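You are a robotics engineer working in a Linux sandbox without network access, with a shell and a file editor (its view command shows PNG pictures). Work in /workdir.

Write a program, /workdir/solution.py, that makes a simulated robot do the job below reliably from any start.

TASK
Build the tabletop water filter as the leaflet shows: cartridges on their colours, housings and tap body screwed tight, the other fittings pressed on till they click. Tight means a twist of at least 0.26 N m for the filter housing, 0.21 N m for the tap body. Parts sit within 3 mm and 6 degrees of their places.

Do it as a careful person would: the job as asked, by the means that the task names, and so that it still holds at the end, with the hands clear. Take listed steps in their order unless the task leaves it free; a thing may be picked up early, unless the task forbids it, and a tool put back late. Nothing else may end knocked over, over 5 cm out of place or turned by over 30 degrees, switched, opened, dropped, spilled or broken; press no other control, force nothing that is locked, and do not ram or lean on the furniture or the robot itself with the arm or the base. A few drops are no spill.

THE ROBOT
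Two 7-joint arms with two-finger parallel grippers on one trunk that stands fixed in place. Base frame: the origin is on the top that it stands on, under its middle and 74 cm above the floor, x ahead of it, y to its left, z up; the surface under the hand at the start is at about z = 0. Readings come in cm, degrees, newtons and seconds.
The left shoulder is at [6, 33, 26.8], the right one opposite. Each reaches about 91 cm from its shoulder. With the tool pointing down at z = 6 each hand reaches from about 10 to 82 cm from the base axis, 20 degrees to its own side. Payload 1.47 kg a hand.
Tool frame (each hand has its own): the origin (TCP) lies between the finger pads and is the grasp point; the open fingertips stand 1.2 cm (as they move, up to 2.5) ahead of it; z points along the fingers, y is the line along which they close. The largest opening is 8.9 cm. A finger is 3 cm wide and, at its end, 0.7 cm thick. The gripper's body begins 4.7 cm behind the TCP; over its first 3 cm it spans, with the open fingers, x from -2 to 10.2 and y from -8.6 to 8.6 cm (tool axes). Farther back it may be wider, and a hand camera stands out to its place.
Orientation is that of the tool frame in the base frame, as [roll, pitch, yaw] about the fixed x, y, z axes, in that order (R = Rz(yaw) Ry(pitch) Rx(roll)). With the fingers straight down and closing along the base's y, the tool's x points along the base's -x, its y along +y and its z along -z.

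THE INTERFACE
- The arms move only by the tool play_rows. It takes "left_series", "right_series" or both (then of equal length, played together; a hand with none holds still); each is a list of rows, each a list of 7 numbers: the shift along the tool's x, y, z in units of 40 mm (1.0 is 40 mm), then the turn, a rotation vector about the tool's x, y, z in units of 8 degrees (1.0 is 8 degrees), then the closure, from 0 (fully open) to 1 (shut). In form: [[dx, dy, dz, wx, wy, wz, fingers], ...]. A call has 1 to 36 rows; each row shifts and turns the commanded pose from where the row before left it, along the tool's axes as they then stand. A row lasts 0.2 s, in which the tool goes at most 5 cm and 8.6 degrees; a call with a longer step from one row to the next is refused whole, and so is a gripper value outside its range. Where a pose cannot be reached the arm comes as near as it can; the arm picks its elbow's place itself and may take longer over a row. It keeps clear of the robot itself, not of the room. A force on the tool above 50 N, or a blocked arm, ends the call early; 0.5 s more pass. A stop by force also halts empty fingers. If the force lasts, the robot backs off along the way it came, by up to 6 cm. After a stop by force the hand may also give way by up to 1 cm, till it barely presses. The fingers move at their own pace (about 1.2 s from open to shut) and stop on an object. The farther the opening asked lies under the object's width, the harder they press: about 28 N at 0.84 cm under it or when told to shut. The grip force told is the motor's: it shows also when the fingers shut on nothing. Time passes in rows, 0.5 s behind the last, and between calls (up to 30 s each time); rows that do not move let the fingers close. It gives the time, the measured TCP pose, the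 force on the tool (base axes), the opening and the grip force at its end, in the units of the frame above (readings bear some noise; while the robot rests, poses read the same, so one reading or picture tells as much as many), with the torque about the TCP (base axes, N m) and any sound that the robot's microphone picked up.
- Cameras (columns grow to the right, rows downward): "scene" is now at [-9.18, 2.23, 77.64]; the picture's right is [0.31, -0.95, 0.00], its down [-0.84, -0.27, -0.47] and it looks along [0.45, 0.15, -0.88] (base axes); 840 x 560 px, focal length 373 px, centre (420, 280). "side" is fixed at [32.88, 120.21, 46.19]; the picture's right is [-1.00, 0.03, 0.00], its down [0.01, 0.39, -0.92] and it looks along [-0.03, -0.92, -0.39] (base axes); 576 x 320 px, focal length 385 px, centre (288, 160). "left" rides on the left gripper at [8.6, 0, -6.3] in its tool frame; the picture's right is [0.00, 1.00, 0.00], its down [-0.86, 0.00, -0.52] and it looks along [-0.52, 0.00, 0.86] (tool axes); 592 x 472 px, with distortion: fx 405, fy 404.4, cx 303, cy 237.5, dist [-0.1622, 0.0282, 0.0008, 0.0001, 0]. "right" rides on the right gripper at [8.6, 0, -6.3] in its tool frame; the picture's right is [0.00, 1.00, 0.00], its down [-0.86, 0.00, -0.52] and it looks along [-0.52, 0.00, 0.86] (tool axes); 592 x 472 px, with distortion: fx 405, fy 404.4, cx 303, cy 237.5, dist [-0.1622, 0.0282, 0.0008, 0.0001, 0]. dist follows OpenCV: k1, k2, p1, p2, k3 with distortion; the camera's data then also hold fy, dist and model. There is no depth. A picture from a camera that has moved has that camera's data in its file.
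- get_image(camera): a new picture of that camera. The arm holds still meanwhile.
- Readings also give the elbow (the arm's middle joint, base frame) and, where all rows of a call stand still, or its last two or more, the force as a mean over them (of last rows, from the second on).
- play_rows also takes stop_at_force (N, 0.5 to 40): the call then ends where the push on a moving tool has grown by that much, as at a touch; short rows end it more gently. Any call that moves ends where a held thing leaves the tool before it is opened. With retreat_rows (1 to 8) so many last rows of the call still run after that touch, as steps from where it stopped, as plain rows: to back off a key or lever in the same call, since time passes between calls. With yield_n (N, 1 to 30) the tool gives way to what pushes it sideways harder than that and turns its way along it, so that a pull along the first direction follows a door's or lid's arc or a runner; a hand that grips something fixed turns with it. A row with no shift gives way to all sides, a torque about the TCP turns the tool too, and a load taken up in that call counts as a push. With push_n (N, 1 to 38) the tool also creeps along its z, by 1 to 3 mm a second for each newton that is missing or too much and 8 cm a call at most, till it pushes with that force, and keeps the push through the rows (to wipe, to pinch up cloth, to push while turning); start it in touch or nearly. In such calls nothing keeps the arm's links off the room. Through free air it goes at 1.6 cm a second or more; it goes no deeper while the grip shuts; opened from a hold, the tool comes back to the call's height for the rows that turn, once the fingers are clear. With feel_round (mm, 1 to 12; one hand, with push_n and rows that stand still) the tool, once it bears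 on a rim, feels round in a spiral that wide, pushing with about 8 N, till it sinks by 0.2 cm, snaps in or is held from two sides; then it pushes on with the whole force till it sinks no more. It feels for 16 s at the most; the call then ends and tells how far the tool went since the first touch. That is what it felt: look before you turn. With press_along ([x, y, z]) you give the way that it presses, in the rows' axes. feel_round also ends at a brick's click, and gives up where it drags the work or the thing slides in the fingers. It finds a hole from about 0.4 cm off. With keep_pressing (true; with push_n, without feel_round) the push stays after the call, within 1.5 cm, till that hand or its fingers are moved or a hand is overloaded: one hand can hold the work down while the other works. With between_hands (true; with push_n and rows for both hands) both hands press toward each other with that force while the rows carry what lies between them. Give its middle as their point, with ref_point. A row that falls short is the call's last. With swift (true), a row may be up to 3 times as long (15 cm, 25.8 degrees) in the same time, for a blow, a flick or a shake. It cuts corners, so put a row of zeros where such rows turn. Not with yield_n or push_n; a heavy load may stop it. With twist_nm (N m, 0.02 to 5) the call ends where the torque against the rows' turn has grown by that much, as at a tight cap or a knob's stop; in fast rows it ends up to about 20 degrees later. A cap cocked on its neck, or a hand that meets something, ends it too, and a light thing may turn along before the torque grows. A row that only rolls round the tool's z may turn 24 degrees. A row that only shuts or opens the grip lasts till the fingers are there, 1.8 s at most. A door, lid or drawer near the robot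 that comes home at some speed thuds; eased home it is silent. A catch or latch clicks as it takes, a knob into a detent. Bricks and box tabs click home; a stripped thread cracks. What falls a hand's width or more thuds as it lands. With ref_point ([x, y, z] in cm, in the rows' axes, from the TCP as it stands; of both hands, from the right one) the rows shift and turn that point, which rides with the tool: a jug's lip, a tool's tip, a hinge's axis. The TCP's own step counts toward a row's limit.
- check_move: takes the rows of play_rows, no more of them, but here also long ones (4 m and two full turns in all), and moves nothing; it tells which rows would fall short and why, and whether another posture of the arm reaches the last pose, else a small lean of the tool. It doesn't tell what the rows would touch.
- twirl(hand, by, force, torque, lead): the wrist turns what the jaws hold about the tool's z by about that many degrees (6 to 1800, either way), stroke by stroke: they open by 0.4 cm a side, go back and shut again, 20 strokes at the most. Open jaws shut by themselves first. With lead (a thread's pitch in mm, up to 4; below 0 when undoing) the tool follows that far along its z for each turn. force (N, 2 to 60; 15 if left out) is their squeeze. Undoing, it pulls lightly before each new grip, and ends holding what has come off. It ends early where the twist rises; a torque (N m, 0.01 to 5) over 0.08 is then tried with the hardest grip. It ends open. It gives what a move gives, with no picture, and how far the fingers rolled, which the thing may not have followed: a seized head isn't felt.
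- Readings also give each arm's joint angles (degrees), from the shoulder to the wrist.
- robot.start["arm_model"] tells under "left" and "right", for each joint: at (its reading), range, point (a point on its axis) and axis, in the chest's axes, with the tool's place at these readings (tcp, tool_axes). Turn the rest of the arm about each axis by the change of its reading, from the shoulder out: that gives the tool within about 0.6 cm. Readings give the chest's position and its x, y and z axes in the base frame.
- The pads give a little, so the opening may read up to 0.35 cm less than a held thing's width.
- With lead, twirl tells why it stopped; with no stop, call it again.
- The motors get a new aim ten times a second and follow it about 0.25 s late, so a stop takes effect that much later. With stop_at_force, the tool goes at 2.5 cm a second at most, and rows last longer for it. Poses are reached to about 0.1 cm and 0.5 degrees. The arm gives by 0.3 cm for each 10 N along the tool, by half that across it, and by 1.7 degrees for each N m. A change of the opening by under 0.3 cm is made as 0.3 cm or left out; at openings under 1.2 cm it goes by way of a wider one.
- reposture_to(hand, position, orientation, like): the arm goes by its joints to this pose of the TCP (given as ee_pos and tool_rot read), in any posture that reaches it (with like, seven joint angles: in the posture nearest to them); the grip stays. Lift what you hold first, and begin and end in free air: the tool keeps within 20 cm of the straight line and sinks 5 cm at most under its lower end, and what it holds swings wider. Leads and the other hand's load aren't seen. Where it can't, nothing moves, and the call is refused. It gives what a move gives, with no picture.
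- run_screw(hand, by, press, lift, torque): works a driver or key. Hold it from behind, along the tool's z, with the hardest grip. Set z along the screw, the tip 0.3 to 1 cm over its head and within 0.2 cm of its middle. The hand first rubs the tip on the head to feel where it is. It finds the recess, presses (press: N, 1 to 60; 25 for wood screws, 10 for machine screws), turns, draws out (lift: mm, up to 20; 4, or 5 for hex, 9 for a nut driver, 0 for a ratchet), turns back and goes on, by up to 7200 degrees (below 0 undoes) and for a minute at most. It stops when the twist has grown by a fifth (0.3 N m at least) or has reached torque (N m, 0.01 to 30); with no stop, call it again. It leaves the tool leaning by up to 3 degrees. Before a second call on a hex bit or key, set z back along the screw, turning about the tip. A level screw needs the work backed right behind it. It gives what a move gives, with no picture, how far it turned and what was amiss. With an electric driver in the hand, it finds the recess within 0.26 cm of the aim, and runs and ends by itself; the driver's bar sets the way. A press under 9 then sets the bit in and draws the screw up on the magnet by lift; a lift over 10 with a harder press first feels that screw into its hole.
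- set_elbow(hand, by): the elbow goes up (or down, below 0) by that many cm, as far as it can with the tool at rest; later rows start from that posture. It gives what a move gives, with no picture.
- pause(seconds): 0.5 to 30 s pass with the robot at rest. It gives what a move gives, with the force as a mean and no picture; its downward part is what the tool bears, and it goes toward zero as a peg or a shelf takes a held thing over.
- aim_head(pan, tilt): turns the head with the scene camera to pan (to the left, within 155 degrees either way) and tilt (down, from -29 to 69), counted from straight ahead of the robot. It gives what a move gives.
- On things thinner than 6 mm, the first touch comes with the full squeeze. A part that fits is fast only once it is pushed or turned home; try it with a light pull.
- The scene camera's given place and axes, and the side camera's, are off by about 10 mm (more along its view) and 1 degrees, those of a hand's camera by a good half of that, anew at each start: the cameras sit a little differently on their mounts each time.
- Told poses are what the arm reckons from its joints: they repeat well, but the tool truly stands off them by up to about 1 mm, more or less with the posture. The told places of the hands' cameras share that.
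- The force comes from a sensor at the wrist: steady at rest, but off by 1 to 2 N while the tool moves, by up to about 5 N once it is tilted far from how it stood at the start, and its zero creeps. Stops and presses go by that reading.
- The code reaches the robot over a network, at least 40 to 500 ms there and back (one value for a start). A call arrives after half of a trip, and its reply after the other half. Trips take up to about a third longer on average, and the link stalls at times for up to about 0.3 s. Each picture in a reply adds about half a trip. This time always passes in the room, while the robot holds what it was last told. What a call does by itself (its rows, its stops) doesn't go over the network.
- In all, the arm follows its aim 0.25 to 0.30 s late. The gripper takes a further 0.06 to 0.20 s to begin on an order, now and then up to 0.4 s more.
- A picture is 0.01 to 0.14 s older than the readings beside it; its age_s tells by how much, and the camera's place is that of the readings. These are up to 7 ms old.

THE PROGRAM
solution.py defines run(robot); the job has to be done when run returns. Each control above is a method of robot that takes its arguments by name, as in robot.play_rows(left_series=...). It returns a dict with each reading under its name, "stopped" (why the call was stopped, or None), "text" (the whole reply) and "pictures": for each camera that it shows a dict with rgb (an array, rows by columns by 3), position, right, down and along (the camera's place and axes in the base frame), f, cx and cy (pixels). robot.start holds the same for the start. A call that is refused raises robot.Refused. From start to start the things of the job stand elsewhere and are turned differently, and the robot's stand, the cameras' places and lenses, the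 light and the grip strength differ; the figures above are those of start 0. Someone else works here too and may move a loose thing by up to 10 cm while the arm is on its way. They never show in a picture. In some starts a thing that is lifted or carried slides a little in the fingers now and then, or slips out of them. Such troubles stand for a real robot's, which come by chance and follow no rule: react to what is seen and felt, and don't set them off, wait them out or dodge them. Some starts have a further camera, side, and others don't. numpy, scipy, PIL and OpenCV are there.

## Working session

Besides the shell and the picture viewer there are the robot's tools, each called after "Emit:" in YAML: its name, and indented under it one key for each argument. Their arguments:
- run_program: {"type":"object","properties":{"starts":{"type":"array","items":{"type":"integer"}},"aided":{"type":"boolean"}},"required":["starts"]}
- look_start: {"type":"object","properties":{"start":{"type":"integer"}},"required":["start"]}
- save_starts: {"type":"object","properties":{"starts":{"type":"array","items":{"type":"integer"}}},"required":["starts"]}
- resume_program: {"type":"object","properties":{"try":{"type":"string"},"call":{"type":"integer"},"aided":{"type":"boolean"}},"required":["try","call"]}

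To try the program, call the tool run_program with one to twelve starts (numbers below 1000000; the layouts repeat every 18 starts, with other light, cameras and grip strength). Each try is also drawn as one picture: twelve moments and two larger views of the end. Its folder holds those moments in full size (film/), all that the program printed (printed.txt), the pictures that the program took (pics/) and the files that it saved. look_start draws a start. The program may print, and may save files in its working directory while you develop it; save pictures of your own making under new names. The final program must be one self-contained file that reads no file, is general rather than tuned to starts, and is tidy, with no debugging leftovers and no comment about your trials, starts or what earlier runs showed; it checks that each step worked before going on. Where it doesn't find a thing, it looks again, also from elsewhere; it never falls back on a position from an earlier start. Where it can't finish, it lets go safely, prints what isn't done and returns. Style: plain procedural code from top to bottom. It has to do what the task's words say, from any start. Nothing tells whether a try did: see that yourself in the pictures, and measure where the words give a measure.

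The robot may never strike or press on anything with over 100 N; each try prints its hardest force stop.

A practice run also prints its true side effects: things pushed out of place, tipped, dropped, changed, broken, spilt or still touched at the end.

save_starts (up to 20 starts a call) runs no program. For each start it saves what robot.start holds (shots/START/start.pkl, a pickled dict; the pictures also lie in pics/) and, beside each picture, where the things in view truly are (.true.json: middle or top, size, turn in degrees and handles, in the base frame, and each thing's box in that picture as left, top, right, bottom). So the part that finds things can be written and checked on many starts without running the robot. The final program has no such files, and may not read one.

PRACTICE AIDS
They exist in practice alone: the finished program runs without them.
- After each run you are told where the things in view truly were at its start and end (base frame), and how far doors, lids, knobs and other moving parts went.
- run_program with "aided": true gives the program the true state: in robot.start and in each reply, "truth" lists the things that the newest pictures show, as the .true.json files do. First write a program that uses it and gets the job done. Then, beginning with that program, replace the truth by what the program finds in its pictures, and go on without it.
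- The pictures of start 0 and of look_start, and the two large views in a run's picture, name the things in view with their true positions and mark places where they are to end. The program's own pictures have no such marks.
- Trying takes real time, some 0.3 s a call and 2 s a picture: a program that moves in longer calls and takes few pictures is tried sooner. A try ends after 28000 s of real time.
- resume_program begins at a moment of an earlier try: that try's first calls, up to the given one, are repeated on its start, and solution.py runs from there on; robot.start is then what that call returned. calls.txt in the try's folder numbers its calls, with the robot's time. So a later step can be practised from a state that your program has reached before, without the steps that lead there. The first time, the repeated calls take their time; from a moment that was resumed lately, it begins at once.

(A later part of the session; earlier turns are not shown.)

```bash
cd /workdir && cat src/70_plan.py src/75_survey.py
```

```text
# ---------------------------------------------------------------- planning a move
# A way is a dict: hand, width of the hold, gap a side on the way in, grasp (the tool's pose in the thing's frame),
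# goal (the thing's pose where it is let go) and final (whether that is its place in the filter).

ALL_ROUND = range(0, 360, 10)
CARTRIDGE = [((0,), (0, 0), 3.8, (6.4, 7.4), (5.5, 7.0, 4.0))]
ELBOW = [((90, 270), (0, 0), 1.8, (1.0, 1.8), (1.5, 2.0)), ((0, 180), (0, -0.5), 2.8, (1.0,), (1.9, 2.3))]
HOLDS = {  # yaws of the tool, middle and width of the hold, heights of the fingertips from above and from the side
    "ring": [((0, 180), (0, 2.4), 0.8, (0.1,), ())],
    "yellow cartridge": CARTRIDGE, "black cartridge": CARTRIDGE, "green cartridge": CARTRIDGE,
    "housing": [((0,), (0, 0), 5.6, (7.0, 8.0), (6.0, 7.5, 4.5))],
    "drip well": [((0, 180), (0, 0), 5.6, (0.7,), ()), ((90, 270), (0, 0), 6.6, (0.7,), ())],
    "tap washer": [((0,), (0, 0), 3.8, (0.1,), ())],
    "mineral cartridge": [((0,), (0, 0), 3.2, (5.2, 6.2), (4.5, 6.0, 3.0))],
    "drip grid": [(range(0, 360, 15), (2.1, 0), 1.3, (1.5,), ())],
    "tap body": [((0,), (0, 0), 2.8, (2.9, 3.5), (2.5, 3.3))],
    "flow knob": [((0,), (0, 0), 2.8, (0.6, 1.1), (1.0,))],
    "gauge": [((0,), (0, 0), 4.0, (1.7, 2.2), (2.5, 2.0))],
    "orange elbow": ELBOW, "red elbow": ELBOW,
    "spout": [((0, 180), (0.7, 0), 1.2, (6.0,), ()), ((90, 270), (0, 0), 1.2, (), (4.0, 5.0))],
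}
SCREWED = {"housing": 0.26, "tap body": 0.21}  # the least twist, in N m
DROPPED = {"ring": 1.7, "tap washer": 0.65}  # how far above its place the fingertips have to stay
ENTRY = {"ring": 0, "yellow cartridge": 2.35, "black cartridge": 2.35, "green cartridge": 2.35, "housing": 0.9,
         "drip well": 0.5, "tap washer": 1.0, "drip grid": 1.45, "tap body": 0.95, "mineral cartridge": 1.3, "flow knob": 1.3,
         "gauge": 1.3, "orange elbow": 1.3, "red elbow": 1.3, "spout": 1.3}  # how far above its seat a thing may meet it
FROM_ABOVE, FROM_ASIDE = (0, 15, -15, 30, -30), (45, -45, 60, -60, 70, -70, 35, -35)  # tilts of the tool off a thing's axis
FROM_BELOW = (90, -90, 110, -110, 135, -135)
EMPTY = dict.fromkeys(("tight", "near", "roomy"), np.zeros(MAP_SHAPE, np.float32))


def grasps(kind, tilts):
    """The ways to hold a thing with the tool tilted off its axis."""
    found = []
    for yaws, centre, width, tips, sides in HOLDS[kind]:
        for tilt in tilts:
            sin, cos = abs(np.sin(np.radians(tilt))), abs(np.cos(np.radians(tilt)))
            if abs(tilt) <= 30:
                places = [(rank + abs(tilt) / 4, 0.75 * (tilt != 0), tip + 1.5 * sin) for rank, tip in enumerate(tips)]
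            else:
                dips = (0.6, 0.45) if kind not in ROUND else (min(width / 2 - 0.35, 2.0), 0.8)
                places = [(rank + 3 * shallow, dip - 1.5 * cos, height)
                          for rank, height in enumerate(sides) for shallow, dip in enumerate(dips)]
            for cost, past, height in places:
                pose = pointing_down((np.sign(tilt) * past, 0, height), 0, tilt) @ shift(0, 0, -fingertip(width))
                found += [{"cost": cost, "width": width, "tips": height, "grasp": placed(*centre, 0, yaw) @ pose} for yaw in yaws]
    return found


def end_grasps(kind):
    """The ways to hold a short thing that lies on its side between its two ends."""
    length = SHAPES[kind]["points"][:, 2].max()
    across = shift(0, 0, length / 2) @ turn((1, 0, 0), 90)
    return [{"cost": 2 * abs(aside) - 3 * dip, "width": length,
             "grasp": turn(UP, spin) @ across @ turn(UP, flip) @ shift(aside, 0, dip - fingertip(length))}
            for spin, flip, dip, aside in product(spins(kind)[:1] if kind in ROUND else ALL_ROUND, (0, 180), (0.55, 0.2), (0, 0.5, -0.5, 1, -1))
            if length < 7]


def touches(hand, width, height, yaws):
    """The ways to set a hand's fingertips, that far apart, at a height on a thing's axis."""
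    return [{"cost": abs(tilt) / 4, "hand": hand, "width": width,
             "grasp": pointing_down((0, 0, height), yaw, tilt) @ shift(1.5 * np.sign(tilt), 0, -fingertip(width))}
            for tilt in FROM_ABOVE for yaw in yaws]


def spins(kind):
    return ALL_ROUND if kind in ROUND else (0,)


def crowding(pose, width, gap, room, own):
    """A cost for how close the gripper comes to things as it opens by gap a side; None where it would touch one."""
    if lean(pose) > 76 or abs(pose[2, 1]) > 0.55:
        return None
    fingers, rest = (carry(pose, np.vstack(pair)) for pair in zip(gripper_points(width), gripper_points(width + 2 * gap)))
    if headroom(room["tight"], fingers) < 0.07 or min(headroom(room["near"], rest), headroom(own, rest)) < 0.3:
        return None
    return 2.0 * sum((headroom(room["near"], fingers) < 0, headroom(room["roomy"], fingers) < 0,
                      headroom(room["roomy"], rest) < 1))


def own_map(kind, pose):
    heights = np.zeros(MAP_SHAPE, np.float32)
    stamp(heights, SHAPES[kind], pose)
    return widened(heights, 0.5)


def parked_robot(hand):
    """Balls round the mast and the other arm at its park."""
    return np.vstack([MAST, standing_balls(OTHER[hand], S[OTHER[hand]]["parked"])])


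def reaches(hand, pose, width, room):
    """Whether the arm can hold the tool at the pose, clear of the robot and the room."""
    return is_clear(hand, posture(hand, pose), hand_points(width), parked_robot(hand), room)


def strain(hand, pose):
    """A cost for the wrist being very far from the shoulder or very near, for leaning, and for a wound-up roll."""
    *_, lean_x, lean_y, yaw = polar(hand, pose)
    reach = np.linalg.norm((pose[:3, 3] - 24 * pose[:3, 2] - S[hand]["points"][1])[:2])
    return (max(reach - 62, 0) / 3 + max(27 - reach, 0) / 1.5 + reach / 40
            + (yaw / 110) ** 2 + max(lean_y, 0) / 25 + abs(lean_x) / 30 + lean(pose) ** 2 / 1200)


def ways_to_take(kind, pose, holds, room, banned):
    """The ways in which a hand can take a thing with one of the holds, spun where it is round; the best first."""
    if time.process_time() > S["deadline"]:
        return
    own, ways, tried = own_map(kind, pose), [], list(banned)
    for hold in holds:
        for spin in spins(kind):
            grasp = turn(UP, spin) @ hold["grasp"]
            at = pose @ grasp
            for rank, gap in enumerate((0.8, 0.5, 0.3)):
                cost = crowding(at, hold["width"], gap, room, own)
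                if cost is not None:
                    cost += hold["cost"] + 2 * rank + 8 * abs(at[2, 1])
                    ways += [{**hold, "hand": hand, "gap": gap, "spin": spin, "grasp": grasp,
                              "cost": cost + strain(hand, at) + 1.5 * (hand != S["busy"])}
                             for hand in ([hold["hand"]] if "hand" in hold else HANDS)]
                    break
    for way in sorted(ways, key=lambda way: way["cost"]):
        at = pose @ way["grasp"]
        if any(hand == way["hand"] and np.linalg.norm(at[:3, 3] - other[:3, 3]) < 1.2
               and np.linalg.norm(turn_vector(inverse(at) @ other)) < 22 for hand, other in tried):
            continue
        if all(reaches(way["hand"], raised(at, up), way["width"] + 2 * way["gap"], room) for up in (0, 5)):
            tried.append((way["hand"], at))
            yield way


def release_pose(kind, goal, way):
    """Where a thing is let go: above the goal if the fingertips need that to stay clear."""
    tips = carry(goal @ way["grasp"], gripper_points(way["width"])[0])[:, 2].min()
    floor = lowest(kind, goal) + (DROPPED.get(kind, 0.12) if way["final"] else 0.12)
    return raised(goal, max(floor - tips, 0))


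def ways_to_put(kind, goal, way, yaws, room):
    """The way, with each of the goal's yaws in which its hand can leave the thing there; the best first."""
    own, options = own_map(kind, goal), []
    stroke = 30 if way["final"] and kind in SCREWED else 0
    for yaw in yaws:
        pose = placed(*goal[:3, 3], yaw) @ shift(*-goal[:3, 3]) @ goal
        release = release_pose(kind, pose, way)
        costs = [crowding(release @ turn(UP, part) @ way["grasp"], way["width"], 0.3, room, own)
                 for part in range(-stroke, stroke + 1, 10)]
        if None not in costs:
            options.append((np.mean(costs) + strain(way["hand"], release @ way["grasp"]), yaw, pose, release))
    for cost, _, pose, release in sorted(options, key=lambda option: option[:2]):
        if all(reaches(way["hand"], release @ turn(UP, part) @ way["grasp"], way["width"], room) for part in {-stroke, stroke}):
            yield {**way, "goal": pose, "cost": way["cost"] + cost}


def endings(kind, pose, goal, room):
    """The holds, each with its hand, with which a thing can be put in its place. A lying spout cannot be stood up."""
    holds = []
    for hold in grasps(kind, (0,) if kind in SCREWED else FROM_ASIDE if kind == "spout" and not upright(pose) else FROM_ABOVE):
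        for hand in HANDS:
            ways = islice(ways_to_put(kind, goal, {**hold, "hand": hand, "final": True}, spins(kind), room), 4)
            holds += islice((way for way in ways if brings(kind, park_pose(hand), S[hand]["parked"], way, room)), 1)
    return holds


def free_spots(radius, hands, near, room):
    """Places with that much room on the bare table or in a tray, which the hands reach well; the best first."""
    heights = room["exact"][::2, ::2]
    on_table, in_tray = (cv2.distanceTransform(level.astype(np.uint8), cv2.DIST_L2, 5)[::3, ::3] / 2
                         for level in (S["bare"] & (heights < 0.1), S["table"] & (np.abs(heights - 0.5) < 0.05)))
    free, spots = on_table + in_tray, GROUND[::3, ::3] + (in_tray > 0)[..., None] * 0.5 * UP
    cost = (np.linalg.norm(spots - near, axis=2) / 15 + np.maximum(radius + 6 - free, 0)
            + np.maximum(np.abs(spots[..., 0] - 32) - 14, 0) / 2)
    for hand in HANDS:
        distance = np.linalg.norm((spots - S[hand]["points"][1])[..., :2], axis=2)
        cost += (1 if hand in hands else 0.2) * (np.maximum(distance - 56, 0) ** 2 / 25 + np.maximum(28 - distance, 0) / 2)
    cost[free < radius + 1.5] = np.inf
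    while cost.min() < 30:
        spot = spots[np.unravel_index(cost.argmin(), cost.shape)]
        above = [(hand, pointing_down(spot + 10 * UP, bearing(spot - S[hand]["points"][1]))) for hand in set(hands)]
        good = all(reaches(hand, pose, 4, room) for hand, pose in above)
        cost[np.linalg.norm(spots - spot, axis=2) < (8 if good else 4)] = np.inf
        if good:
            yield spot


def ways_aside(kind, rest, way, taker, near, room):
    """The way, with goals at free spots where the thing rests in the given pose for the taker's hand."""
    radius = np.linalg.norm(carry(rest, SHAPES[kind]["points"])[:, :2], axis=1).max()
    for spot in islice(free_spots(radius, (way["hand"], taker), near, room), 5):
        yield from islice(ways_to_put(kind, shift(*spot) @ rest, {**way, "final": False}, range(0, 360, 40), room), 4)


def hover_pose(kind, pose, way):
    """The tool's pose for a close look at a thing before it is gripped: with the fingertips clear above it."""
    top = carry(pose, SHAPES[kind]["points"])[:, 2].max()
    tips = carry(pose @ way["grasp"], gripper_points(way["width"])[0])[:, 2].min()
    return raised(pose @ way["grasp"], max(top + 1.5 - tips, 3.5))


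def hover_height(kind, way):
    """How far above its goal a thing is held for a look at both."""
    return 2.5 if not way["final"] else 11 if kind == "housing" else ENTRY[kind] + 2.2


def brings(kind, start, angles, way, room):
    """Whether the arm finds a way from the start, with the thing in its hand, to the hover over the goal."""
    load = hand_points(way["width"], carry(inverse(way["grasp"]), SHAPES[kind]["points"][::3]))
    end = raised(release_pose(kind, way["goal"], way) @ way["grasp"], hover_height(kind, way))
    return route(way["hand"], start, angles, end, load, room, parked_robot(way["hand"])) is not None


def has_route(kind, pose, way, room):
    """Whether the arm finds a way from its park to the thing, and with the thing to the goal."""
    hand, at, points = way["hand"], pose @ way["grasp"], hand_points(way["width"] + 2 * way["gap"])
    there = route(hand, park_pose(hand), S[hand]["parked"], hover_pose(kind, pose, way), points, room, parked_robot(hand))
    return there and brings(kind, at, solve(hand, there[-1], at, 12), way, room)


def standing_grasps(kind, tilts):
    """The holds with which a thing can be stood on the table."""
    return [{**hold, "cost": hold["cost"] + lean(hold["grasp"]) ** 2 / 1200} for hold in grasps(kind, tilts)
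            if crowding(shift(20, 0, 0.1) @ hold["grasp"], hold["width"], 0.3, EMPTY, EMPTY["near"]) is not None]


def next_move(kind, pose, ends, room, banned, depth):
    """A move after which depth more take the thing to its place with one of the endings; or None."""
    if depth == 0:
        ways = ({**way, "goal": way["goal"] @ turn(UP, -way["spin"])}
                for way in islice(ways_to_take(kind, pose, ends if upright(pose) or kind == "spout" else [], room, banned), 8))
        return next((way for way in ways if has_route(kind, pose, way, room)), None)
    choices, near = [], (middle(SHAPES[kind], pose) + ends[0]["goal"][:3, 3]) / 2 * (1, 1, 0)
    sides = [rest for rest in (LYING if kind in ROUND else LOOKS[kind][3]) if rest[0]]
    if sides and not upright(pose) and (depth > 1 or kind == "spout"):
        choices.append(([resting(kind, *side) @ turn(UP, spin) for side in sides for spin in spins(kind)],
                        grasps(kind, FROM_ASIDE + FROM_BELOW) + end_grasps(kind)))
    if kind != "spout":
        choices.append(([np.eye(4)], standing_grasps(kind, FROM_ABOVE if upright(pose) else FROM_ASIDE)))
    for rests, holds in choices:
        for way in islice(ways_to_take(kind, pose, holds, room, banned), 8):
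            taker = min(ends, key=lambda end: end["cost"] - 2 * (end["hand"] == way["hand"]))["hand"]
            moves = ways_aside(kind, min(rests, key=lambda rest: lean(rest @ way["grasp"])), way, taker, near, room)
            for move in islice((move for move in moves if next_move(kind, move["goal"], ends, room, [], depth - 1)), 2):
                if has_route(kind, pose, move, room):
                    return move
    return None


def plan(thing, goal, banned):
    """The next move of a thing: to its place if a hand can do that, or else to a free spot to be gripped anew."""
    kind, room = thing["kind"], map_room(others_than(thing))
    ends = {}
    for depth, around in product(range(3), PARKS):
        choose_park(around)
        S["deadline"] = time.process_time() + 10 + 15 * depth
        if around not in ends:
            ends[around] = endings(kind, thing["pose"], goal, room)
        way = ends[around] and next_move(kind, thing["pose"], ends[around], room, banned, depth)
        if way:
            return way
    raise Trouble("no hand finds a way to move it")

# ---------------------------------------------------------------- taking stock

COUNTS = {kind: 3 if kind in ("ring", "housing") else 1 for kind in LOOKS if kind != "base"}
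FAIR = 0.36  # the least quality of a fit that counts as having found a thing


def lookout(hand, around, distance=40, height=40, tilt=18):
    return from_polar(hand, [SIDE[hand] * around, distance, height, 0, 0, 0]) @ turn((0, 1, 0), tilt)


def spout_on_peg(views):
    """The quality and pose of the spout where it stands on its tray."""
    tray = next(thing for thing in S["things"] if thing["kind"] == "peg tray")
    pose, quality, _ = settle("spout", tray["pose"] @ shift(*PEGS[0], 0.5), views, [], (12, 8, 4, 2), 0.01)
    return 1.2 * quality, pose


def find_missing(views, fallen):
    """Looks in the views for the things whose places are not known; returns the kinds that are still missing."""
    for kind, count in COUNTS.items():
        lacking = count - sum(thing["kind"] == kind for thing in S["things"])
        if lacking:
            finds = [spout_on_peg(views)] if kind == "spout" else []
            for table in (LOOKS, FALLEN)[:1 + fallen] if fallen or kind != "spout" else ():
                finds += search(kind, table[kind], views, S["things"], lacking, fallen) if kind in table else []
            note("finds", kind, [(quality, middle(SHAPES[kind], pose), pose[2, 2]) for quality, pose in finds]) if fallen else None
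            S["things"] += [{"kind": kind, "pose": at_rest(kind, pose)}
                            for quality, pose in best_apart(SHAPES[kind], finds)[:lacking] if quality > FAIR]
    return [kind for kind, count in COUNTS.items() if sum(thing["kind"] == kind for thing in S["things"]) < count]


def survey():
    """Looks over the table, calibrates both hand cameras on the base, and finds the things."""
    x = GROUND[..., 0].astype(np.float32)
    S["table"] = (x > -10) & (x < 75)
    S["furniture"] = cv2.resize(np.where(x > 74, 200, np.clip((x - 45) * 1.45, 0, 29)), MAP_SHAPE[::-1])
    S["room"] = map_room([])
    for hand, around in (("right", 110), ("left", -55), ("left", 0), ("left", 55), ("left", 110),
                         ("right", -55), ("right", 0), ("right", 55)):
        travel(hand, lookout(hand, around))
        look(hand)
    finds = search("base", LOOKS["base"], S["views"], [])
    if not finds:
        raise Trouble("the filter's base was not found")
    base = finds[0][1]
    for hand in ("right", "left"):
        for yaw in (-110, 0, 110):
            travel(hand, pointing_down((*base[:2, 3], 21), bearing(base[:3, 3] - S[hand]["points"][1]) + yaw))
            look(hand)
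        base, quality = calibrate(hand, [view for view in S["views"] if view["hand"] == hand], base)
        travel(hand, lookout(hand, 50, 50, 40, 8))
        look(hand)
        park(hand)
    for view in S["views"]:
        view.pop("shares", None)
    S["base"] = {"kind": "base", "pose": base}
    S["things"] = [S["base"]]
    learn_room(S["views"], base)
    find_missing(S["views"], False)


def look_from(places):
    """Takes a picture from each (hand, pose) that can be reached."""
    views = []
    for hand, pose in places:
        park(OTHER[hand])
        S[hand]["grip"] = FULL_OPEN
        if free_way(hand, pose):
            travel(hand, pose)
            views.append(look(hand))
    return views


def over(hand, point, yaw):
    """A place from which the hand's camera looks down on a point; yaw counts from the arm's own direction."""
    place = polar(hand, pointing_down(point + 4 * heading(bearing(point - S[hand]["points"][1]) + yaw), 0))
    return hand, from_polar(hand, [place[0], np.clip(place[1], 30, 62), 25, 0, 0, yaw])


def seek(kind, hand=None, point=None):
    """Looks for a missing thing: round the point where it was last, then all over the table from two heights."""
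    S["searches"] += 1
    S["room"], views = map_room(S["things"]), []
    rounds = [[(who, lookout(who, around, distance, height, tilt)) for who in HANDS for around in arounds]
              for arounds, distance, height, tilt in (((-40, 0, 40, 80), 48, 30, 10), ((-70, -20, 20, 60, 120), 32, 28, 0))]
    if hand:
        rounds = [[over(hand, point, yaw) for yaw in (-50, 50)],
                  [over(hand, point + 10 * heading(yaw), yaw - 120) for yaw in (0, 120, 240)]] + rounds
    for places in rounds:
        views += look_from(places)
        if kind not in find_missing(views, True):
            return
```

```bash
cd /workdir && cat src/80_handle.py src/90_job.py dev.py x/full.py build.py
```

```text
# ---------------------------------------------------------------- taking a thing

def set_grip(hand, width):
    S[hand]["grip"] = width
    command("play_rows", **{hand + "_series": rows_through(np.eye(4), [np.eye(4)], width)})


def rise(hand, height):
    go(hand, line(tool(hand), raised(tool(hand), height)))


def lower(hand, aim, newtons, slow=1.0):
    """Goes over the aim and down to it, slowly on the last stretch, till a touch; returns how far it stays above it."""
    height = max(tool(hand)[2, 3] - aim[2, 3], 0)
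    over, near = raised(aim, height), raised(aim, min(slow, height))
    play(hand, line(tool(hand), over) + line(over, near, 0.5) + line(near, aim, 0.2), stop_at_force=newtons)
    return tool(hand)[2, 3] - aim[2, 3]


def holds_it(way):
    return max(way["width"] - (0.75 if way["width"] < 1 else 0.45), 0.1) < opening(way["hand"]) < way["width"] + 0.35


def take(thing, way):
    """Looks at a thing from just above it, and grips it."""
    hand, kind, grasp, others = way["hand"], thing["kind"], way["grasp"], others_than(thing)
    park(OTHER[hand])
    S["busy"], S[hand]["grip"] = hand, way["width"] + 2 * way["gap"]
    travel(hand, hover_pose(kind, thing["pose"], way))
    if abs(opening(hand) - S[hand]["grip"]) > 0.35:
        set_grip(hand, S[hand]["grip"])
    view = look(hand)
    quality, pose = best_variant(kind, thing["pose"], [view], others, (20, 10, 5, 3), 0.3, 4)
    pose = settle(kind, at_rest(kind, pose), [view], others, (3, 2), 0.03, 0.3)[0]
    note("see", kind, quality, inverse(thing["pose"]) @ pose, view=view, pose=pose)
    if quality < FAIR - 0.05 * S["searches"]:
        raise Lost("the %s is not where it was" % kind)
    change, thing["pose"] = inverse(thing["pose"]) @ pose, pose
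    S["room"] = map_room(others)
    blocked = all(crowding(raised(pose @ grasp, ease), way["width"], way["gap"] - ease, S["room"], own_map(kind, pose)) is None
                  for ease in (0, 0.15))
    if blocked or np.linalg.norm(change[:3, 3]) > 2 or np.linalg.norm(turn_vector(change)) > 15:
        raise Moved("the %s lies differently" % kind)
    beyond = 0.25 if kind == "ring" else 0
    short = lower(hand, raised(pose @ grasp, -beyond), 6, 0.6) - beyond
    note("down", kind, short, inverse(pose @ grasp) @ tool(hand), S["reading"]["stopped"])
    if short > (0.15 if kind in DROPPED else 0.4):
        raise Trouble("the fingers met something beside the %s" % kind)
    held = inverse(grasp) @ inverse(pose) @ raised(pose, -short)
    set_grip(hand, 0)
    note("grip", kind, opening(hand), S["reading"][hand + "_gripper_force"])
    if not holds_it(way):
        raise Trouble("the fingers did not get the %s" % kind)
    hold(hand, kind, held)


def hold(hand, kind, held):
    """Keeps the pose of a thing in the tool's frame."""
    S[hand]["held"], S[hand]["load"] = held, carry(held, SHAPES[kind]["points"][::3])


def find_in_hand(view, kind, way):
    """Finds how the thing sits in the fingers; returns whether it has slid."""
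    hand, form, sights = way["hand"], SHAPES[kind], [(view, open_part(view))]
    pads, pose = tool(hand) @ shift(0, 0, fingertip(way["width"]) - 1), tool(hand) @ S[hand]["held"]
    firm, loose = [0.12, 0.05, 0.05, 0.4, 0.6, 2], [0.3, 0.05, 0.3, 0.7, 4, 3]
    if kind == "ring":
        firm, loose = [0.25, 0.25, 0.08, 3, 3, 3], [0.3, 0.25, 0.3, 4, 4, 3]
    best, quality, _ = refine(sights, form, pose, pads, firm, (12, 7, 4, 2, 2))
    downs = [-UP, pads[:3, 2]][:1 + (lean(pads) > 20)]
    slid = [refine(sights, form, shift(*down * far) @ pads @ turn((0, 1, 0), angle) @ inverse(pads) @ pose, pads, loose, (12, 5))
            for down in downs for far in (0, 0.5, 1, 1.5) for angle in (0, -8, 8, -16, 16)]
    other, other_quality, _ = refine(sights, form, max(slid, key=lambda fit: fit[1])[0], pads, loose, (4, 2, 2))
    note("held", kind, quality, inverse(pads) @ best @ inverse(pose) @ pads, "|", other_quality, inverse(pads) @ other @ inverse(pose) @ pads, view=view, pose=other if other_quality > 1.15 * quality + 0.02 else best)
    if other_quality > 1.15 * quality + 0.02:
        best = other
    hold(hand, kind, inverse(tool(hand)) @ best)
    change = inverse(pose) @ best
    return np.linalg.norm(change[:3, 3]) > 0.5 or np.linalg.norm(turn_vector(change)) > 5


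def find_base(view, way):
    """Fits the base anew, and moves the way's goal and all that is mounted with it."""
    base, form = S["base"]["pose"], SHAPES["base"]
    sights = [(view, open_part(view, hiders(view, "base", base, S["things"])))]
    pose, quality, _ = refine(sights, form, base, shift(*way["goal"][:3, 3]), [0.3, 0.3, 0.1, 0.05, 0.05, 1], (10, 5, 3, 2))
    if quality < 0.4:
        wide = refine(sights, form, base, shift(*way["goal"][:3, 3]), [2, 2, 0.1, 0.05, 0.05, 6], (50, 30, 16, 8, 4, 2))
        pose, quality = wide[:2] if wide[1] > 1.3 * quality else (pose, quality)
    goal = pose @ inverse(base) @ way["goal"]
    note("base", "base", quality, inverse(way["goal"]) @ goal, view=view if quality < 0.45 else None, pose=pose)
    way["goal"] = goal
    for thing in S["things"]:
        if thing is S["base"] or thing.get("mounted"):
            thing["pose"] = pose @ inverse(base) @ thing["pose"]


# ---------------------------------------------------------------- putting it down

PRESSED = ("mineral cartridge", "flow knob", "gauge", "orange elbow", "red elbow", "spout")
GIVE = np.array([[0.025, 0, 0.016], [0, 0.011, 0], [0.016, 0, 0.05]])  # of the tool in cm per N: outward, across, up


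def aim_of(kind, way):
    """The tool's pose for letting the thing go."""
    way["grasp"] = inverse(S[way["hand"]]["held"])
    return release_pose(kind, way["goal"], way) @ way["grasp"]


def bring(thing, way, height):
    """Carries the thing to that height over its goal, and there sees where exactly both are."""
    hand, kind = way["hand"], thing["kind"]
    for _ in range(3):
        travel(hand, raised(aim_of(kind, way), height))
        if not sight(thing, way):
            return
        if crowding(aim_of(kind, way), way["width"], 0.2, S["room"], EMPTY["near"]) is None:
            raise Trouble("the %s has slid in the fingers" % kind)


def sight(thing, way):
    """Takes a picture of the held thing over its goal; returns whether it has slid."""
    hand = way["hand"]
    if opening(hand) < way["width"] / 8:
        raise Lost("the %s has slipped out" % thing["kind"])
    view = look(hand)
    slid = find_in_hand(view, thing["kind"], way)
    thing["pose"] = tool(hand) @ S[hand]["held"]
    if way["final"]:
        find_base(view, way)
    return slid


def let_go(thing, way):
    hand = way["hand"]
    thing["pose"] = at_rest(thing["kind"], tool(hand) @ S[hand]["held"])
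    S[hand]["load"] = None
    set_grip(hand, max(opening(hand), way["width"]) + 0.6)
    rise(hand, 7)


def set_down(thing, way):
    """Leaves the thing at a free spot."""
    bring(thing, way, 2.5)
    short = lower(way["hand"], raised(aim_of(thing["kind"], way), -0.4), 4) - 0.4
    note("set", thing["kind"], short)
    if short > 0.5:
        raise Trouble("the spot for the %s is not free" % thing["kind"])
    let_go(thing, way)


def clicked():
    return "snap" in S["heard"] or "click" in S["heard"]


def push(hand, forces, floor=-np.inf):
    """Pushes straight down with one force after the other, till a click or the floor is reached; then lets up."""
    start, sent = tool(hand), np.zeros(3)
    outward = turn(UP, bearing(start[:3, 3] - S[hand]["points"][1]))[:3, :3]
    for newtons in forces:
        lacking = felt(hand)[:3] - newtons * UP
        if clicked() or tool(hand)[2, 3] < floor:
            break
        if lacking[2] < -1.5:
            step = outward @ GIVE @ outward.T @ lacking
            play(hand, [shift(*step) @ tool(hand)] * 2)
            sent += step
            note("push", newtons, felt(hand)[:3], (tool(hand) - start)[:3, 3], S["heard"])
    play(hand, [shift(*((tool(hand) - start)[:3, 3] - sent)) @ tool(hand)])


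def insert(thing, way):
    """Brings the thing onto its seat, as far as it goes with a light push; where it catches, tries round about."""
    hand, kind = way["hand"], thing["kind"]
    entry, beyond = ENTRY[kind], 0 if kind in DROPPED else 0.3
    limit = entry + 0.35 if kind in SCREWED else np.clip(entry - 0.5, 0.3, 0.75)
    bring(thing, way, hover_height(kind, way))
    tare(hand)
    if kind == "housing" and (lower(hand, raised(aim_of(kind, way), entry + 2), 5, 0) > 0.5 or sight(thing, way)):
        raise Trouble("the housing does not go over its cartridge")
    aim = aim_of(kind, way)
    for offset in [0 * UP] + [0.18 * heading(bearing(aim[:3, 0]) + around) for around in (180, 0, 120, 300, 60, 240)]:
        short = lower(hand, shift(*(offset - beyond * UP)) @ aim, 4, entry + beyond + 0.3) - beyond
        note("touch", kind, short, turn(UP, -bearing(aim[:3, 0]))[:2, :2] @ (tool(hand)[:2, 3] - aim[:2, 3]), felt(hand)[:3], S["heard"])
        if short > entry + 0.6:
            break
        if short > limit and kind != "ring":
            push(hand, (6,) + (11,) * 5, aim[2, 3] + limit - 0.1)
            short = lower(hand, raised(tool(hand), aim[2, 3] - beyond - tool(hand)[2, 3]), 4, 3) - beyond
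            note("felt", kind, short, turn(UP, -bearing(aim[:3, 0]))[:2, :2] @ (tool(hand)[:2, 3] - aim[:2, 3]), S["heard"])
        if short < limit or clicked():
            return
        rise(hand, entry + 0.4 - short)
    raise Trouble("the %s does not go onto its seat" % kind)


def about(point, degrees):
    """The pose that turns about the upright through a point."""
    return placed(*point, degrees) @ shift(*-point)


def free_turn(hand, pose, width, sense):
    """How far the upright tool can turn from the pose, to the left (1) or to the right (-1), up to 280 degrees."""
    angles, others = joints(hand), rest_of_robot(hand)
    angles[6] += roll_sense(hand) * turn_vector(inverse(tool(hand)) @ pose)[2]
    for angle in range(10, 281, 10):
        angles[6] -= roll_sense(hand) * sense * 10
        if (abs(angles[6]) > ROLL_LIMIT - 8 or not is_clear(hand, angles, hand_points(width), others, S["room"])
                or crowding(pose @ turn(UP, -sense * angle), width, 0.3, S["room"], EMPTY["near"]) is None):
            return angle - 10
    return 280


def roll_rows(degrees, pace, width):
    """Rows that roll the tool about its own axis."""
    count = int(abs(degrees) / pace) + 1
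    return rows_through(np.eye(4), [turn(UP, degrees * (k + 1) / count) for k in range(count)], width)


def tighten(hand, axis, twist):
    """Turns on in small steps; returns whether the thing then bears the twist with some to spare."""
    for _ in range(10):
        if felt(hand)[5] > 1.2 * twist:
            return True
        play(hand, [about(axis, -2) @ tool(hand)] * 2)
        note("twist", felt(hand)[5], bearing(tool(hand)[:3, 0]), S["heard"])
    return felt(hand)[5] > twist


def screw(thing, way):
    """Screws the thing on, stroke by stroke, till it is tight."""
    hand, kind, width, axis = way["hand"], thing["kind"], way["width"], way["goal"][:3, 3]
    height, turned, series = axis[2] + way["tips"] + fingertip(width) + 0.1, 0, hand + "_series"
    guard = {"push_n": 5, "twist_nm": 1.3 * SCREWED[kind]}
    while turned < 2200:
        start = tool(hand)
        span = max(free_turn(hand, pointing_down((*axis[:2], height), bearing(start[:3, 0])), width, -1), 20)
        if turned and turned + span < 750:
            stopped = command("play_rows", **{series: roll_rows(span, 23.9, 0)}, **guard)["stopped"]
        else:
            stopped = play(hand, [about(axis, -angle) @ start for angle in np.linspace(0, span, int(span / 8.4) + 2)[1:]], **guard)
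        turned += (bearing(start[:3, 0]) - bearing(tool(hand)[:3, 0]) + 20) % 360 - 20
        note("stroke", kind, span, turned, (tool(hand) - start)[:3, 3], felt(hand), stopped and stopped[:20])
        if (stopped or felt(hand)[5] > SCREWED[kind]) and tighten(hand, axis, SCREWED[kind]):
            return
        set_grip(hand, width + 0.7)
        upright_tool = pointing_down((*axis[:2], height), bearing(tool(hand)[:3, 0]))
        rows = rows_through(tool(hand), line(tool(hand), upright_tool), width + 0.7)
        rows += roll_rows(-free_turn(hand, upright_tool, width, 1), 23.9, width + 0.7) + roll_rows(0, 1, width + 0.7)
        S[hand]["grip"] = 0
        command("play_rows", **{series: rows + roll_rows(0, 1, 0)})
    raise Trouble("the %s does not come tight" % kind)


def bear_on(thing, way, width, height, forces):
    """Presses on a thing in its place with the empty fingertips, that far apart and that high above its foot."""
    hand, kind, S["deadline"] = way["hand"], thing["kind"], np.inf
    holds = touches(hand, width and width + 0.55, height, spins(kind)[:1] if kind in ROUND else ALL_ROUND)
    for touch in islice(ways_to_take(kind, way["goal"], holds, S["room"], []), 1):
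        aim, S[hand]["grip"] = way["goal"] @ touch["grasp"], width
        travel(hand, raised(aim, 2.5))
        set_grip(hand, width)
        tare(hand)
        short = lower(hand, raised(aim, -0.3), 4, 1.8) - 0.3
        note("bear", kind, short, lean(aim))
        if forces:
            push(hand, forces)
        rise(hand, 7)


def in_place(thing, way):
    """Whether a picture shows the thing in its place; keeps where it is seen."""
    kind, view = thing["kind"], look(way["hand"])
    thing["pose"] = way["goal"]
    find_base(view, way)
    sights = [(view, open_part(view, hiders(view, kind, way["goal"], others_than(thing))))]
    fits = [refine(sights, SHAPES[kind], raised(way["goal"], up), way["goal"], [0.1, 0.1, 0.3, 2, 2, 8], (10, 6, 4, 2, 2))
            for up in (0, 0.6)]
    thing["pose"], quality, _ = fits[1] if fits[1][1] > 1.1 * fits[0][1] else fits[0]
    off = inverse(way["goal"]) @ thing["pose"]
    note("after", kind, quality, off, fits[1][1], "true", true_rel(_TN.get(kind, kind), way["goal"]), view=view, pose=thing["pose"])
    return np.linalg.norm(off[:3, 3]) < 0.38 or kind != "ring"


def fit(thing, way):
    """Puts the held thing in its place, and makes sure that it is there."""
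    hand, kind, S["heard"] = way["hand"], thing["kind"], ""
    insert(thing, way)
    if kind in PRESSED:
        push(hand, (11, 17, 17, 22, 22, 26, 26))
    if kind in SCREWED:
        screw(thing, way)
    let_go(thing, way)
    if kind in PRESSED and kind != "spout" and not clicked():
        bear_on(thing, way, 0, SHAPES[kind]["points"][:, 2].max(), (12, 22, 30, 36))
    seated = in_place(thing, way)
    if kind == "ring" and not seated:
        bear_on(thing, way, 4.95, 0.45, ())
        seated = in_place(thing, way)
    if not seated or kind in PRESSED and not clicked():
        raise Trouble("the %s does not sit right" % kind)
    thing.update(pose=way["goal"], mounted=True)

# ---------------------------------------------------------------- the job

def on_deck(at, height=0.0):
    return shift(*at, DECK + height)


STEPS = ([("ring", on_deck(at)) for at in SOCKETS.values()]
         + [(colour + " cartridge", on_deck(at)) for colour, at in SOCKETS.items()]
         + [("housing", on_deck(at, 0.45)) for at in SOCKETS.values()]
         + [("tap washer", on_deck(STUD)), ("drip well", on_deck(WELL_FRAME)), ("mineral cartridge", on_deck(STUBS["pink"])),
            ("drip grid", on_deck(WELL_FRAME, 0.35)), ("tap body", on_deck(STUD, 0.6)),
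            ("flow knob", on_deck(STUBS["blue"])), ("orange elbow", on_deck(STUBS["orange"])),
            ("red elbow", on_deck(STUBS["red"])), ("gauge", on_deck(STUBS["grey"])), ("spout", on_deck(STUD, 5.6))])


def choose(kind, goal, banned):
    """A loose thing of the kind, and the way for its next move."""
    if not any(thing["kind"] == kind and not thing.get("mounted") for thing in S["things"]):
        seek(kind)
    loose = [thing for thing in S["things"] if thing["kind"] == kind and not thing.get("mounted")]
    trouble = Trouble("it was not found")
    for thing in sorted(loose, key=lambda thing: not upright(thing["pose"])):
        try:
            return thing, plan(thing, goal, banned)
        except Trouble as error:
            trouble = error
    raise trouble


def free_hand(thing, way):
    """Leaves the hand empty and clear, with what it held standing at a free spot."""
    hand, kind = way["hand"], thing["kind"]
    if S[hand]["load"] is None:
        if opening(hand) < way["width"] + 0.4:
            set_grip(hand, way["width"] + 2 * way["gap"])
        return rise(hand, np.clip(lacking_height(tool(hand), tool_points(hand), map_room(S["things"]), 0), 0, 12))
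    rise(hand, 11 if kind == "housing" else 4)
    way["grasp"], rest = inverse(S[hand]["held"]), way["goal"]
    rest = shift(*-middle(SHAPES[kind], rest)[:2], -lowest(kind, rest)) @ rest
    for aside in islice(ways_aside(kind, rest, way, hand, tool(hand)[:3, 3] * (1, 1, 0), S["room"]), 20):
        if free_way(hand, aim_of(kind, aside)):
            return set_down(thing, aside)
    raise Trouble("there is no free spot for it")


def move(thing, way, banned):
    """Makes one move of a thing. If that fails, the hand is freed and the hold is not tried again."""
    grip = way["hand"], thing["pose"] @ way["grasp"]
    try:
        take(thing, way)
        if way["final"]:
            fit(thing, way)
        else:
            set_down(thing, way)
    except Trouble as trouble:
        note("TROUBLE", trouble, said())
        banned.append(grip)
        free_hand(thing, way)


def mount(kind, place):
    """Puts a thing of the kind in its place on the base, by way of free spots where it has to be gripped anew."""
    banned, S["searches"] = [], 0
    for _ in range(12):
        thing, way = choose(kind, S["base"]["pose"] @ place, banned)
        hand, S["room"] = way["hand"], map_room(S["things"])
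        note("PLAN", kind, hand, way["final"], lean(thing["pose"] @ way["grasp"]), lean(way["goal"] @ way["grasp"]), way["width"], way["gap"], thing["pose"][:3, 3])
        try:
            move(thing, way, banned)
        except Moved as trouble:
            note("MOVED", trouble)
            continue
        except Lost as trouble:
            note("LOST", trouble, said())
            last = thing["pose"] if S[hand]["load"] is None else tool(hand) @ S[hand]["held"]
            S["things"], S[hand]["load"] = others_than(thing), None
            seek(kind, hand, middle(SHAPES[kind], last))
        if thing.get("mounted"):
            return
    raise Trouble("it did not go on in many tries")


def run(robot):
    S.clear()
    S.update(robot=robot, reading=robot.start, views=[], fine={}, heard="", busy=None)
    learn_arms(robot.start)
    steps = list(STEPS)
    try:
        survey()
        while steps:
            mount(*steps[0])
            steps.pop(0)
    except Trouble as trouble:
        print("Stopped (%s). Not done: %s." % (trouble, ", ".join(kind for kind, _ in steps)))
    S["room"] = map_room(S["things"])
    for hand in HANDS:
        park(hand)

# ---- development recorder
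import pickle as _pk, time as _tm, os as _os, traceback as _tb
_ST=int(_os.getcwd().split('start')[-1].split('_')[0]) if 'start' in _os.getcwd() else -1
class _Rec:
    def __init__(s, robot):
        s._r=robot; s.start=robot.start; s.Refused=robot.Refused; s.n=0; s.f=open('log.pkl','wb'); _pk.dump(('start',{},robot.start,0),s.f); s.t=_tm.process_time(); s.truth=None
    def __getattr__(s, name):
        def f(**kw):
            cpu=_tm.process_time()-s.t
            try: r=getattr(s._r,name)(**kw)
            except s.Refused as e:
                _pk.dump((name,kw,str(e),cpu),s.f); s.f.flush(); s.n+=1; s.t=_tm.process_time(); raise
            r['wall']=_tm.time(); _pk.dump((name,kw,r,cpu),s.f); s.f.flush(); s.n+=1; s.t=_tm.process_time()
            if name=='get_image': s.truth=r.get('truth')
            return r
        return f
def _fmt(a):
    if isinstance(a,np.ndarray) and a.shape==(4,4): a=np.r_[a[:3,3],turn_vector(a)]
    if isinstance(a,(np.ndarray,list,tuple)): return '['+' '.join(_fmt(x) for x in a)+']'
    if isinstance(a,(float,np.floating)): return ('%.2f'%a).replace('-0.00','0').replace('0.00','0') if abs(a)<10 else '%.1f'%a
    return str(a)
def note(*a,view=None,pose=None):
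    n=getattr(S['robot'],'n',0)
    open('notes.txt','a').write('%d %.0f '%(n,S['reading']['t'])+' '.join(_fmt(x) for x in a)+'\n')
    if view is not None:
        q=project(view,before(view,pose),outline(view,SHAPES[a[1]],before(view,pose),400)[0]); im=view['image'][...,::-1].copy()
        for p in q: cv2.circle(im,tuple(np.round(p*8).astype(int)),3,(0,255,0),-1,cv2.LINE_AA,3)
        _os.makedirs('o',exist_ok=True); cv2.imwrite('o/%04d_%s.jpg'%(n,a[0]),cv2.rotate(im,cv2.ROTATE_180),[1,88])
def save_state():
    _pk.dump({k:v for k,v in S.items() if k not in('robot','views','room','reading')},open('state%04d.pkl'%S['robot'].n,'wb'))
def said():
    t=S['reading']['text']; return ' / '.join(l for l in t.split('\n') if not l.startswith(('left_','right_','chest','head','t:')))[:400]
def true_rel(name,goal):
    T=[t for t in S['robot'].truth or [] if t['name']==name]
    if not T: return None
    t=min(T,key=lambda t:np.linalg.norm(np.array(t['centre'][:2])-goal[:2,3])); return np.r_[np.array(t['centre'][:2])-goal[:2,3],t['foot_top_z'][0]-TOP,t['tilt'],t['yaw']]
_TN={'housing':'filter housing','ring':'sealing ring','gauge':'pressure gauge'}
def _start(robot):
    robot=_Rec(robot); S.clear(); S.update(robot=robot,reading=robot.start,views=[],fine={},heard='',searches=0)
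    return robot
def _steps(which):
    for k in which:
        kind,loc=STEPS[k]; S['step']=k; save_state()
        try: mount(kind,loc)
        except Exception as e:
            note('ERROR',kind,repr(e),_tb.format_exc()[-400:] if not isinstance(e,Trouble) else '',said()); print('ERR',kind,repr(e)[:60])
            if any(S[h]['load'] is not None for h in HANDS): return
    S['room']=map_room(S['things'])
    for h in HANDS: park(h)
def run(robot):
    t0=_tm.time(); robot=_start(robot); learn_arms(robot.start)
    survey(); note('things',[t['kind'][:5] for t in S['things']])
    _steps(WHICH.get(_ST,range(len(STEPS))))
    print(round(S['reading']['t']),round(_tm.time()-t0),round(_tm.process_time()))
WHICH={15:[0,3,6,9,13,18],16:[1,2,10,11,12,14,17],17:[0,9,13,15,18]}
import sys,glob
src=''.join(open(f).read().rstrip('\n')+'\n\n' for f in sorted(glob.glob('/workdir/src/*.py'))).rstrip('\n')+'\n'
open('/workdir/core.py','w').write(src)
if len(sys.argv)>1: src+=open('/workdir/dev.py').read()+'\n'+open(sys.argv[1]).read()
if len(sys.argv)>1 or '--final' in sys.argv or True: open('/workdir/solution.py','w').write(src)
```

```bash
cd /workdir && cat t10.py t22.py t28.py fake.py dv.py cl.sh ed.py; ls w runs
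```

```text
from dv import *
import sys
core.note=lambda *a,**k:None
def world(st):
    S.clear(); S.update(pickle.load(open('/workdir/w/w%d.pkl'%st,'rb')))
    if st==0 and not any(t['kind']=='black cartridge' for t in S['things']): S['things'].append({'kind':'black cartridge','pose':placed(35.4,73.8,0)})
    choose_park(115); S['deadline']=1e9; S['busy']=None; [S[h].setdefault('zero',np.zeros(6)) for h in HANDS]
    return None,None,S['base']['pose']
def job(b,line):
    t0=time.process_time()
    for kind,loc in STEPS:
        c=[t for t in S['things'] if t['kind']==kind and not t.get('done')]; t=c[0]; line+=' |'+kind[:3]; t1=time.process_time()
        for k in range(4):
            try: w=plan(t,b@loc,[])
            except Trouble as e: line+=' FAIL(%s)'%str(e)[8:14]; break
            T1,T2=t['pose']@w['grasp'],w['goal']@w['grasp']
            line+=' '+w['hand'][0]+('%.0f/%.0f'%(lean(T1),lean(T2)) if lean(T1)>2 or lean(T2)>2 else '')+('@%.0f'%bearing((inverse(b)@T2)[:3,0]) if w['final'] and kind.split()[-1] in('body','knob') else '')+('!' if w['gap']<.4 else '')
            t['pose']=w['goal']; S['busy']=w['hand']
            if w['final']: break
        else: line+=' LOOP'
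        t['done']=True; t['pose']=b@loc
        if time.process_time()-t1>5: line+='[%.0fs]'%(time.process_time()-t1)
    print(line,'%.0fs'%(time.process_time()-t0),flush=True)
if __name__=='__main__':
  for st in map(int,sys.argv[1:]):
    L,V,b=world(st); job(b,'%d'%st)
def why(hand,pose,width,room):
    angles=posture(hand,pose)
    if angles is None: return 'noIK %s'%polar(hand,pose).round()
    g,balls=self_gap(hand,angles,hand_points(width)[::3],parked_robot(hand))
    return '%s m%.0f gap%.1f head%.1f'%(angles.round(),joint_margin(hand,angles),g,headroom(room['widest'],balls[12:,:3]-balls[12:,3:]*UP))
# whole job on the kinematic stand-in
from t10 import *
import fake
class F(fake.Fake):
    def play_rows(s,**kw):
        r=super().play_rows(**kw); r['stopped']=None; r['heard']=''; r['text']=''
        for h in HANDS:
            if h+'_series' in kw:
                if kw[h+'_series'][-1][6]>.999: r[h+'_opening']=W[0]
                if 'stop_at_force' in kw: s.t+=.3
                if 'twist_nm' in kw:
                    s.tw+=sum(x[5] for x in kw[h+'_series'])*8
                    if s.tw>1050: s.tw=0; r['stopped']='twist'
                elif len(kw[h+'_series'])==2 and -kw[h+'_series'][0][2]*4<-.4 and 'stop_at_force' not in kw and W[1]: r['heard']='snap'
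        return r
    def reposture_to(s,hand,position,orientation,like):
        s.r=dict(s.r); s.calls+=1; s.t+=1+np.abs(np.array(like)-s.r[hand+'_joint angles']).max()/50; s.sw+=1
        s.r[hand+'_ee_pos']=position; s.r[hand+'_tool_rot']=orientation; s.r[hand+'_joint angles']=like; s.r['stopped']=None; s.r['t']=s.t; return s.r
W=[0,0]
import faulthandler; faulthandler.dump_traceback_later(500,exit=True)
t0=core.take
def take2(thing,way): W[:]=way['width'],thing['kind'] in PRESSED; return t0(thing,way)
core.take=take2; core.look=lambda h:None; core.best_variant=lambda k,p,*a:(.8,p); core.settle=lambda k,p,*a:(p,.8,0); core.find_in_hand=lambda *a:False; core.find_base=lambda *a:None; core.in_place=lambda *a:True; core.said=lambda:''
core.note=lambda *a,**k: a[0] in('TROUBLE','LOST','MOVED','bear') and print('  ',*a)
for st in map(int,sys.argv[1:]):
    world(st); L=lg.load(8 if st>11 else 6,st); R=F(core,L[0][2]); R.tw=R.sw=0; R.r['stopped']=None; S.update(robot=R,reading=R.r,fine={},heard=''); S['room']=map_room(S['things'])
    for h in HANDS: park(h)
    o=''
    for kind,loc in STEPS:
        t=R.t; mount(kind,loc); o+=' %s%.0f'%(kind[:3],R.t-t)
    print(st,o,'total %.0f calls %d swings %d'%(R.t,R.calls,R.sw))
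# fallen things: t28.py kind rests(all|i) n worlds...
from t10 import *
kind,n=sys.argv[1],int(sys.argv[2]); rng=np.random.default_rng(1); ok=tot=0
for st in map(int,sys.argv[3:]):
    L,V,b=world(st); k=[s[0] for s in STEPS].index(kind)
    for kk,loc in STEPS[:k]:
        t=[t for t in S['things'] if t['kind']==kk and not t.get('mounted')][0]; t.update(pose=b@loc,mounted=True)
    t=[t for t in S['things'] if t['kind']==kind][0]; p0=middle(SHAPES[kind],t['pose'])
    rests=FALLEN[kind][3] if kind in FALLEN else [r for r in LOOKS[kind][3] if r[0]] or [(0,0)]
    H=height_map(others_than(t)); line='%d'%st
    for rest in rests*n:
        for _ in range(200):
            xy=p0[:2]+rng.normal(0,4,2); pose=placed(*xy,0,rng.uniform(0,360))@resting(kind,*rest); pose=raised(pose,supports(kind,np.r_[xy,0])[0])
            if headroom(H,carry(pose,SHAPES[kind]['points']))>-.02 and on_ground(S['table'],np.r_[xy,0]): break
        t['pose']=pose; t1=time.process_time(); line+=' |%d,%d'%rest; tot+=1
        for j in range(4):
            try: w=plan(t,b@STEPS[k][1],[])
            except Trouble as e: line+=' FAIL(%.0f,%.0f,%.0f)'%(*xy,bearing(pose[:3,2])); break
            T1,T2=t['pose']@w['grasp'],w['goal']@w['grasp']; line+=' '+w['hand'][0]+'%.0f/%.0f'%(lean(T1),lean(T2)); t['pose']=w['goal']
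            if w['final']: ok+=1; break
        if time.process_time()-t1>5: line+='[%.0fs]'%(time.process_time()-t1)
    print(line,flush=True)
print(kind,ok,tot)
# kinematic stand-in for the robot, to try motion plans offline
import numpy as np,copy,pickle
from scipy.spatial.transform import Rotation
class Fake:
    class Refused(Exception): pass
    def __init__(s,M,start):
        s.M=M; s.start=start; s.r={k:v for k,v in start.items() if k!='pictures'}; s.t=0; s.calls=0
    def play_rows(s,**kw):
        M=s.M; s.r=dict(s.r); s.calls+=1
        for h in M.HANDS:
            rows=kw.get(h+'_series')
            if not rows: continue
            assert len(rows)<=36,len(rows)
            q=np.array(s.r[h+'_joint angles'],float); T=M.shift(*s.r[h+'_ee_pos']); T[:3,:3]=Rotation.from_euler('xyz',s.r[h+'_tool_rot'],degrees=True).as_matrix()
            for r in rows:
                r=np.array(r); assert np.linalg.norm(r[:3])*4<=5.0 and (np.linalg.norm(r[3:6])*8<=8.6 or (abs(r[:5]).max()<1e-6 and abs(r[5])<=3)),r
                T=M.nudged(T,np.r_[r[:3]*4,r[3:6]*8]); q2=M.solve(h,q,T,20); assert q2 is not None; q=q2
            s.r[h+'_ee_pos']=list(T[:3,3]); s.r[h+'_tool_rot']=list(Rotation.from_matrix(T[:3,:3]).as_euler('xyz',degrees=True)); s.r[h+'_joint angles']=list(q)
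            s.r[h+'_opening']=(1-rows[-1][6])*8.89; s.t+=.2*len(rows)+.7
        s.r['t']=s.t; return s.r
    def get_image(s,camera): s.t+=.3; return {'pictures':{}}
# dev helpers on top of core
from core import *
import core,lg,pickle,time
from mont import mont
np.set_printoptions(precision=2,suppress=True,linewidth=170)
def setup(L):
    S.clear(); S.update(reading=L[0][2],views=[],fine={}); learn_arms(L[0][2]); V=[]
    for h,p,r,t in lg.pics(L):
        if h in HANDS: S['reading']=r; v=make_view(h,p); v['truth']=t; V.append(v)
    S['views']=V; return V
def overlay(view,things,size=480,margin=25,gamma=.8,crop=True,text=None):
    Q=[project(view,before(view,p),outline(view,f,before(view,p),500)[0]) for f,p in things]; Q=np.vstack(Q+[np.zeros((0,2))])
    if crop and len(Q): lo=np.maximum(Q.min(0)-margin,0).astype(int); hi=np.minimum(Q.max(0)+margin,(WIDTH,HEIGHT)).astype(int)
    else: lo,hi=np.array([0,0]),np.array([WIDTH,HEIGHT])
    zoom=size/max(hi-lo)
    im=cv2.resize((255*(view['image'][lo[1]:hi[1],lo[0]:hi[0],::-1]/255.)**gamma).astype(np.uint8),None,fx=zoom,fy=zoom,interpolation=cv2.INTER_CUBIC)
    for q in Q: cv2.circle(im,tuple(np.round(((q-lo+.5)*zoom-.5)*8).astype(int)),5,(0,255,0),-1,cv2.LINE_AA,3)
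    im=cv2.rotate(im,cv2.ROTATE_180)
    if text: cv2.putText(im,text,(3,14),0,.5,(0,255,255),1,cv2.LINE_AA)
    return im
def tbase(L):
    t=[t for t in L[0][2]['truth'] if t['name']=='filter base'][0]; return placed(*t['centre'][:2],0,t['yaw'])
def six(p): return np.r_[p[:3,3],turn_vector(p)]
def setup6(st):
    L=lg.load(6,st); V=setup(L); b,c=pickle.load(open('/workdir/c6.pkl','rb'))[st]
    for h in HANDS: S[h].update(c[h])
    S['things']=[{'kind':'base','pose':b}]; return L,V,b
def mapimg(H,scale=12):
    im=cv2.applyColorMap(np.clip(np.sqrt(np.maximum(H,0)/scale)*255,0,255).astype(np.uint8),cv2.COLORMAP_TURBO)
    return np.ascontiguousarray(im[160:560,200:860][::-1,::-1])
import glob
def state(run,st,k=0):
    """restores S from the k-th saved state; returns the log and all views"""
    L=lg.load(run,st); V=setup(L); S.update(pickle.load(open(sorted(glob.glob('/workdir/runs/%03d_start%d/state*.pkl'%(run,st)))[k],'rb')))
    n=[i for i,r in enumerate(L) if r[0]=='get_image' and r[1]['camera'] in HANDS]
    for v,i in zip(V,n): v['n']=i
    return L,V
cl () 
{ 
    sed -E 's/ \| (left|right) joints allow[^/]*//; s/the force on the tool changed by as much as was asked.*/FORCE/; s/ (left|right) joints allow[^/]*//' $1 | cut -c1-${2:-200}
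}
def sub(f,a,b,n=1):
    f='/workdir/src/'+f; s=open(f).read(); assert s.count(a)>=1,(f,a[:60]); assert n==0 or s.count(a)==n,(f,a[:60],s.count(a)); open(f,'w').write(s.replace(a,b))
def cut(f,a,b,new):
    f='/workdir/src/'+f; s=open(f).read(); i=s.index(a); j=s.index(b,i) if b else len(s); open(f,'w').write(s[:i]+new+s[j:])
runs:
002_start0
003_start0
004_start0
005_start16
005_start2
005_start6
005_start9
006_start0
006_start1
006_start10
006_start11
006_start2
006_start3
006_start4
006_start5
006_start6
006_start7
006_start8
006_start9
007_start1
007_start18
007_start4
007_start8
007_start9
008_start12
008_start13
008_start14
009_start15
009_start16
009_start17

w:
w0.pkl
w1.pkl
w10.pkl
w11.pkl
w12.pkl
w13.pkl
w14.pkl
w15.pkl
w16.pkl
w17.pkl
w2.pkl
w3.pkl
w4.pkl
w5.pkl
w6.pkl
w7.pkl
w8.pkl
w9.pkl
```

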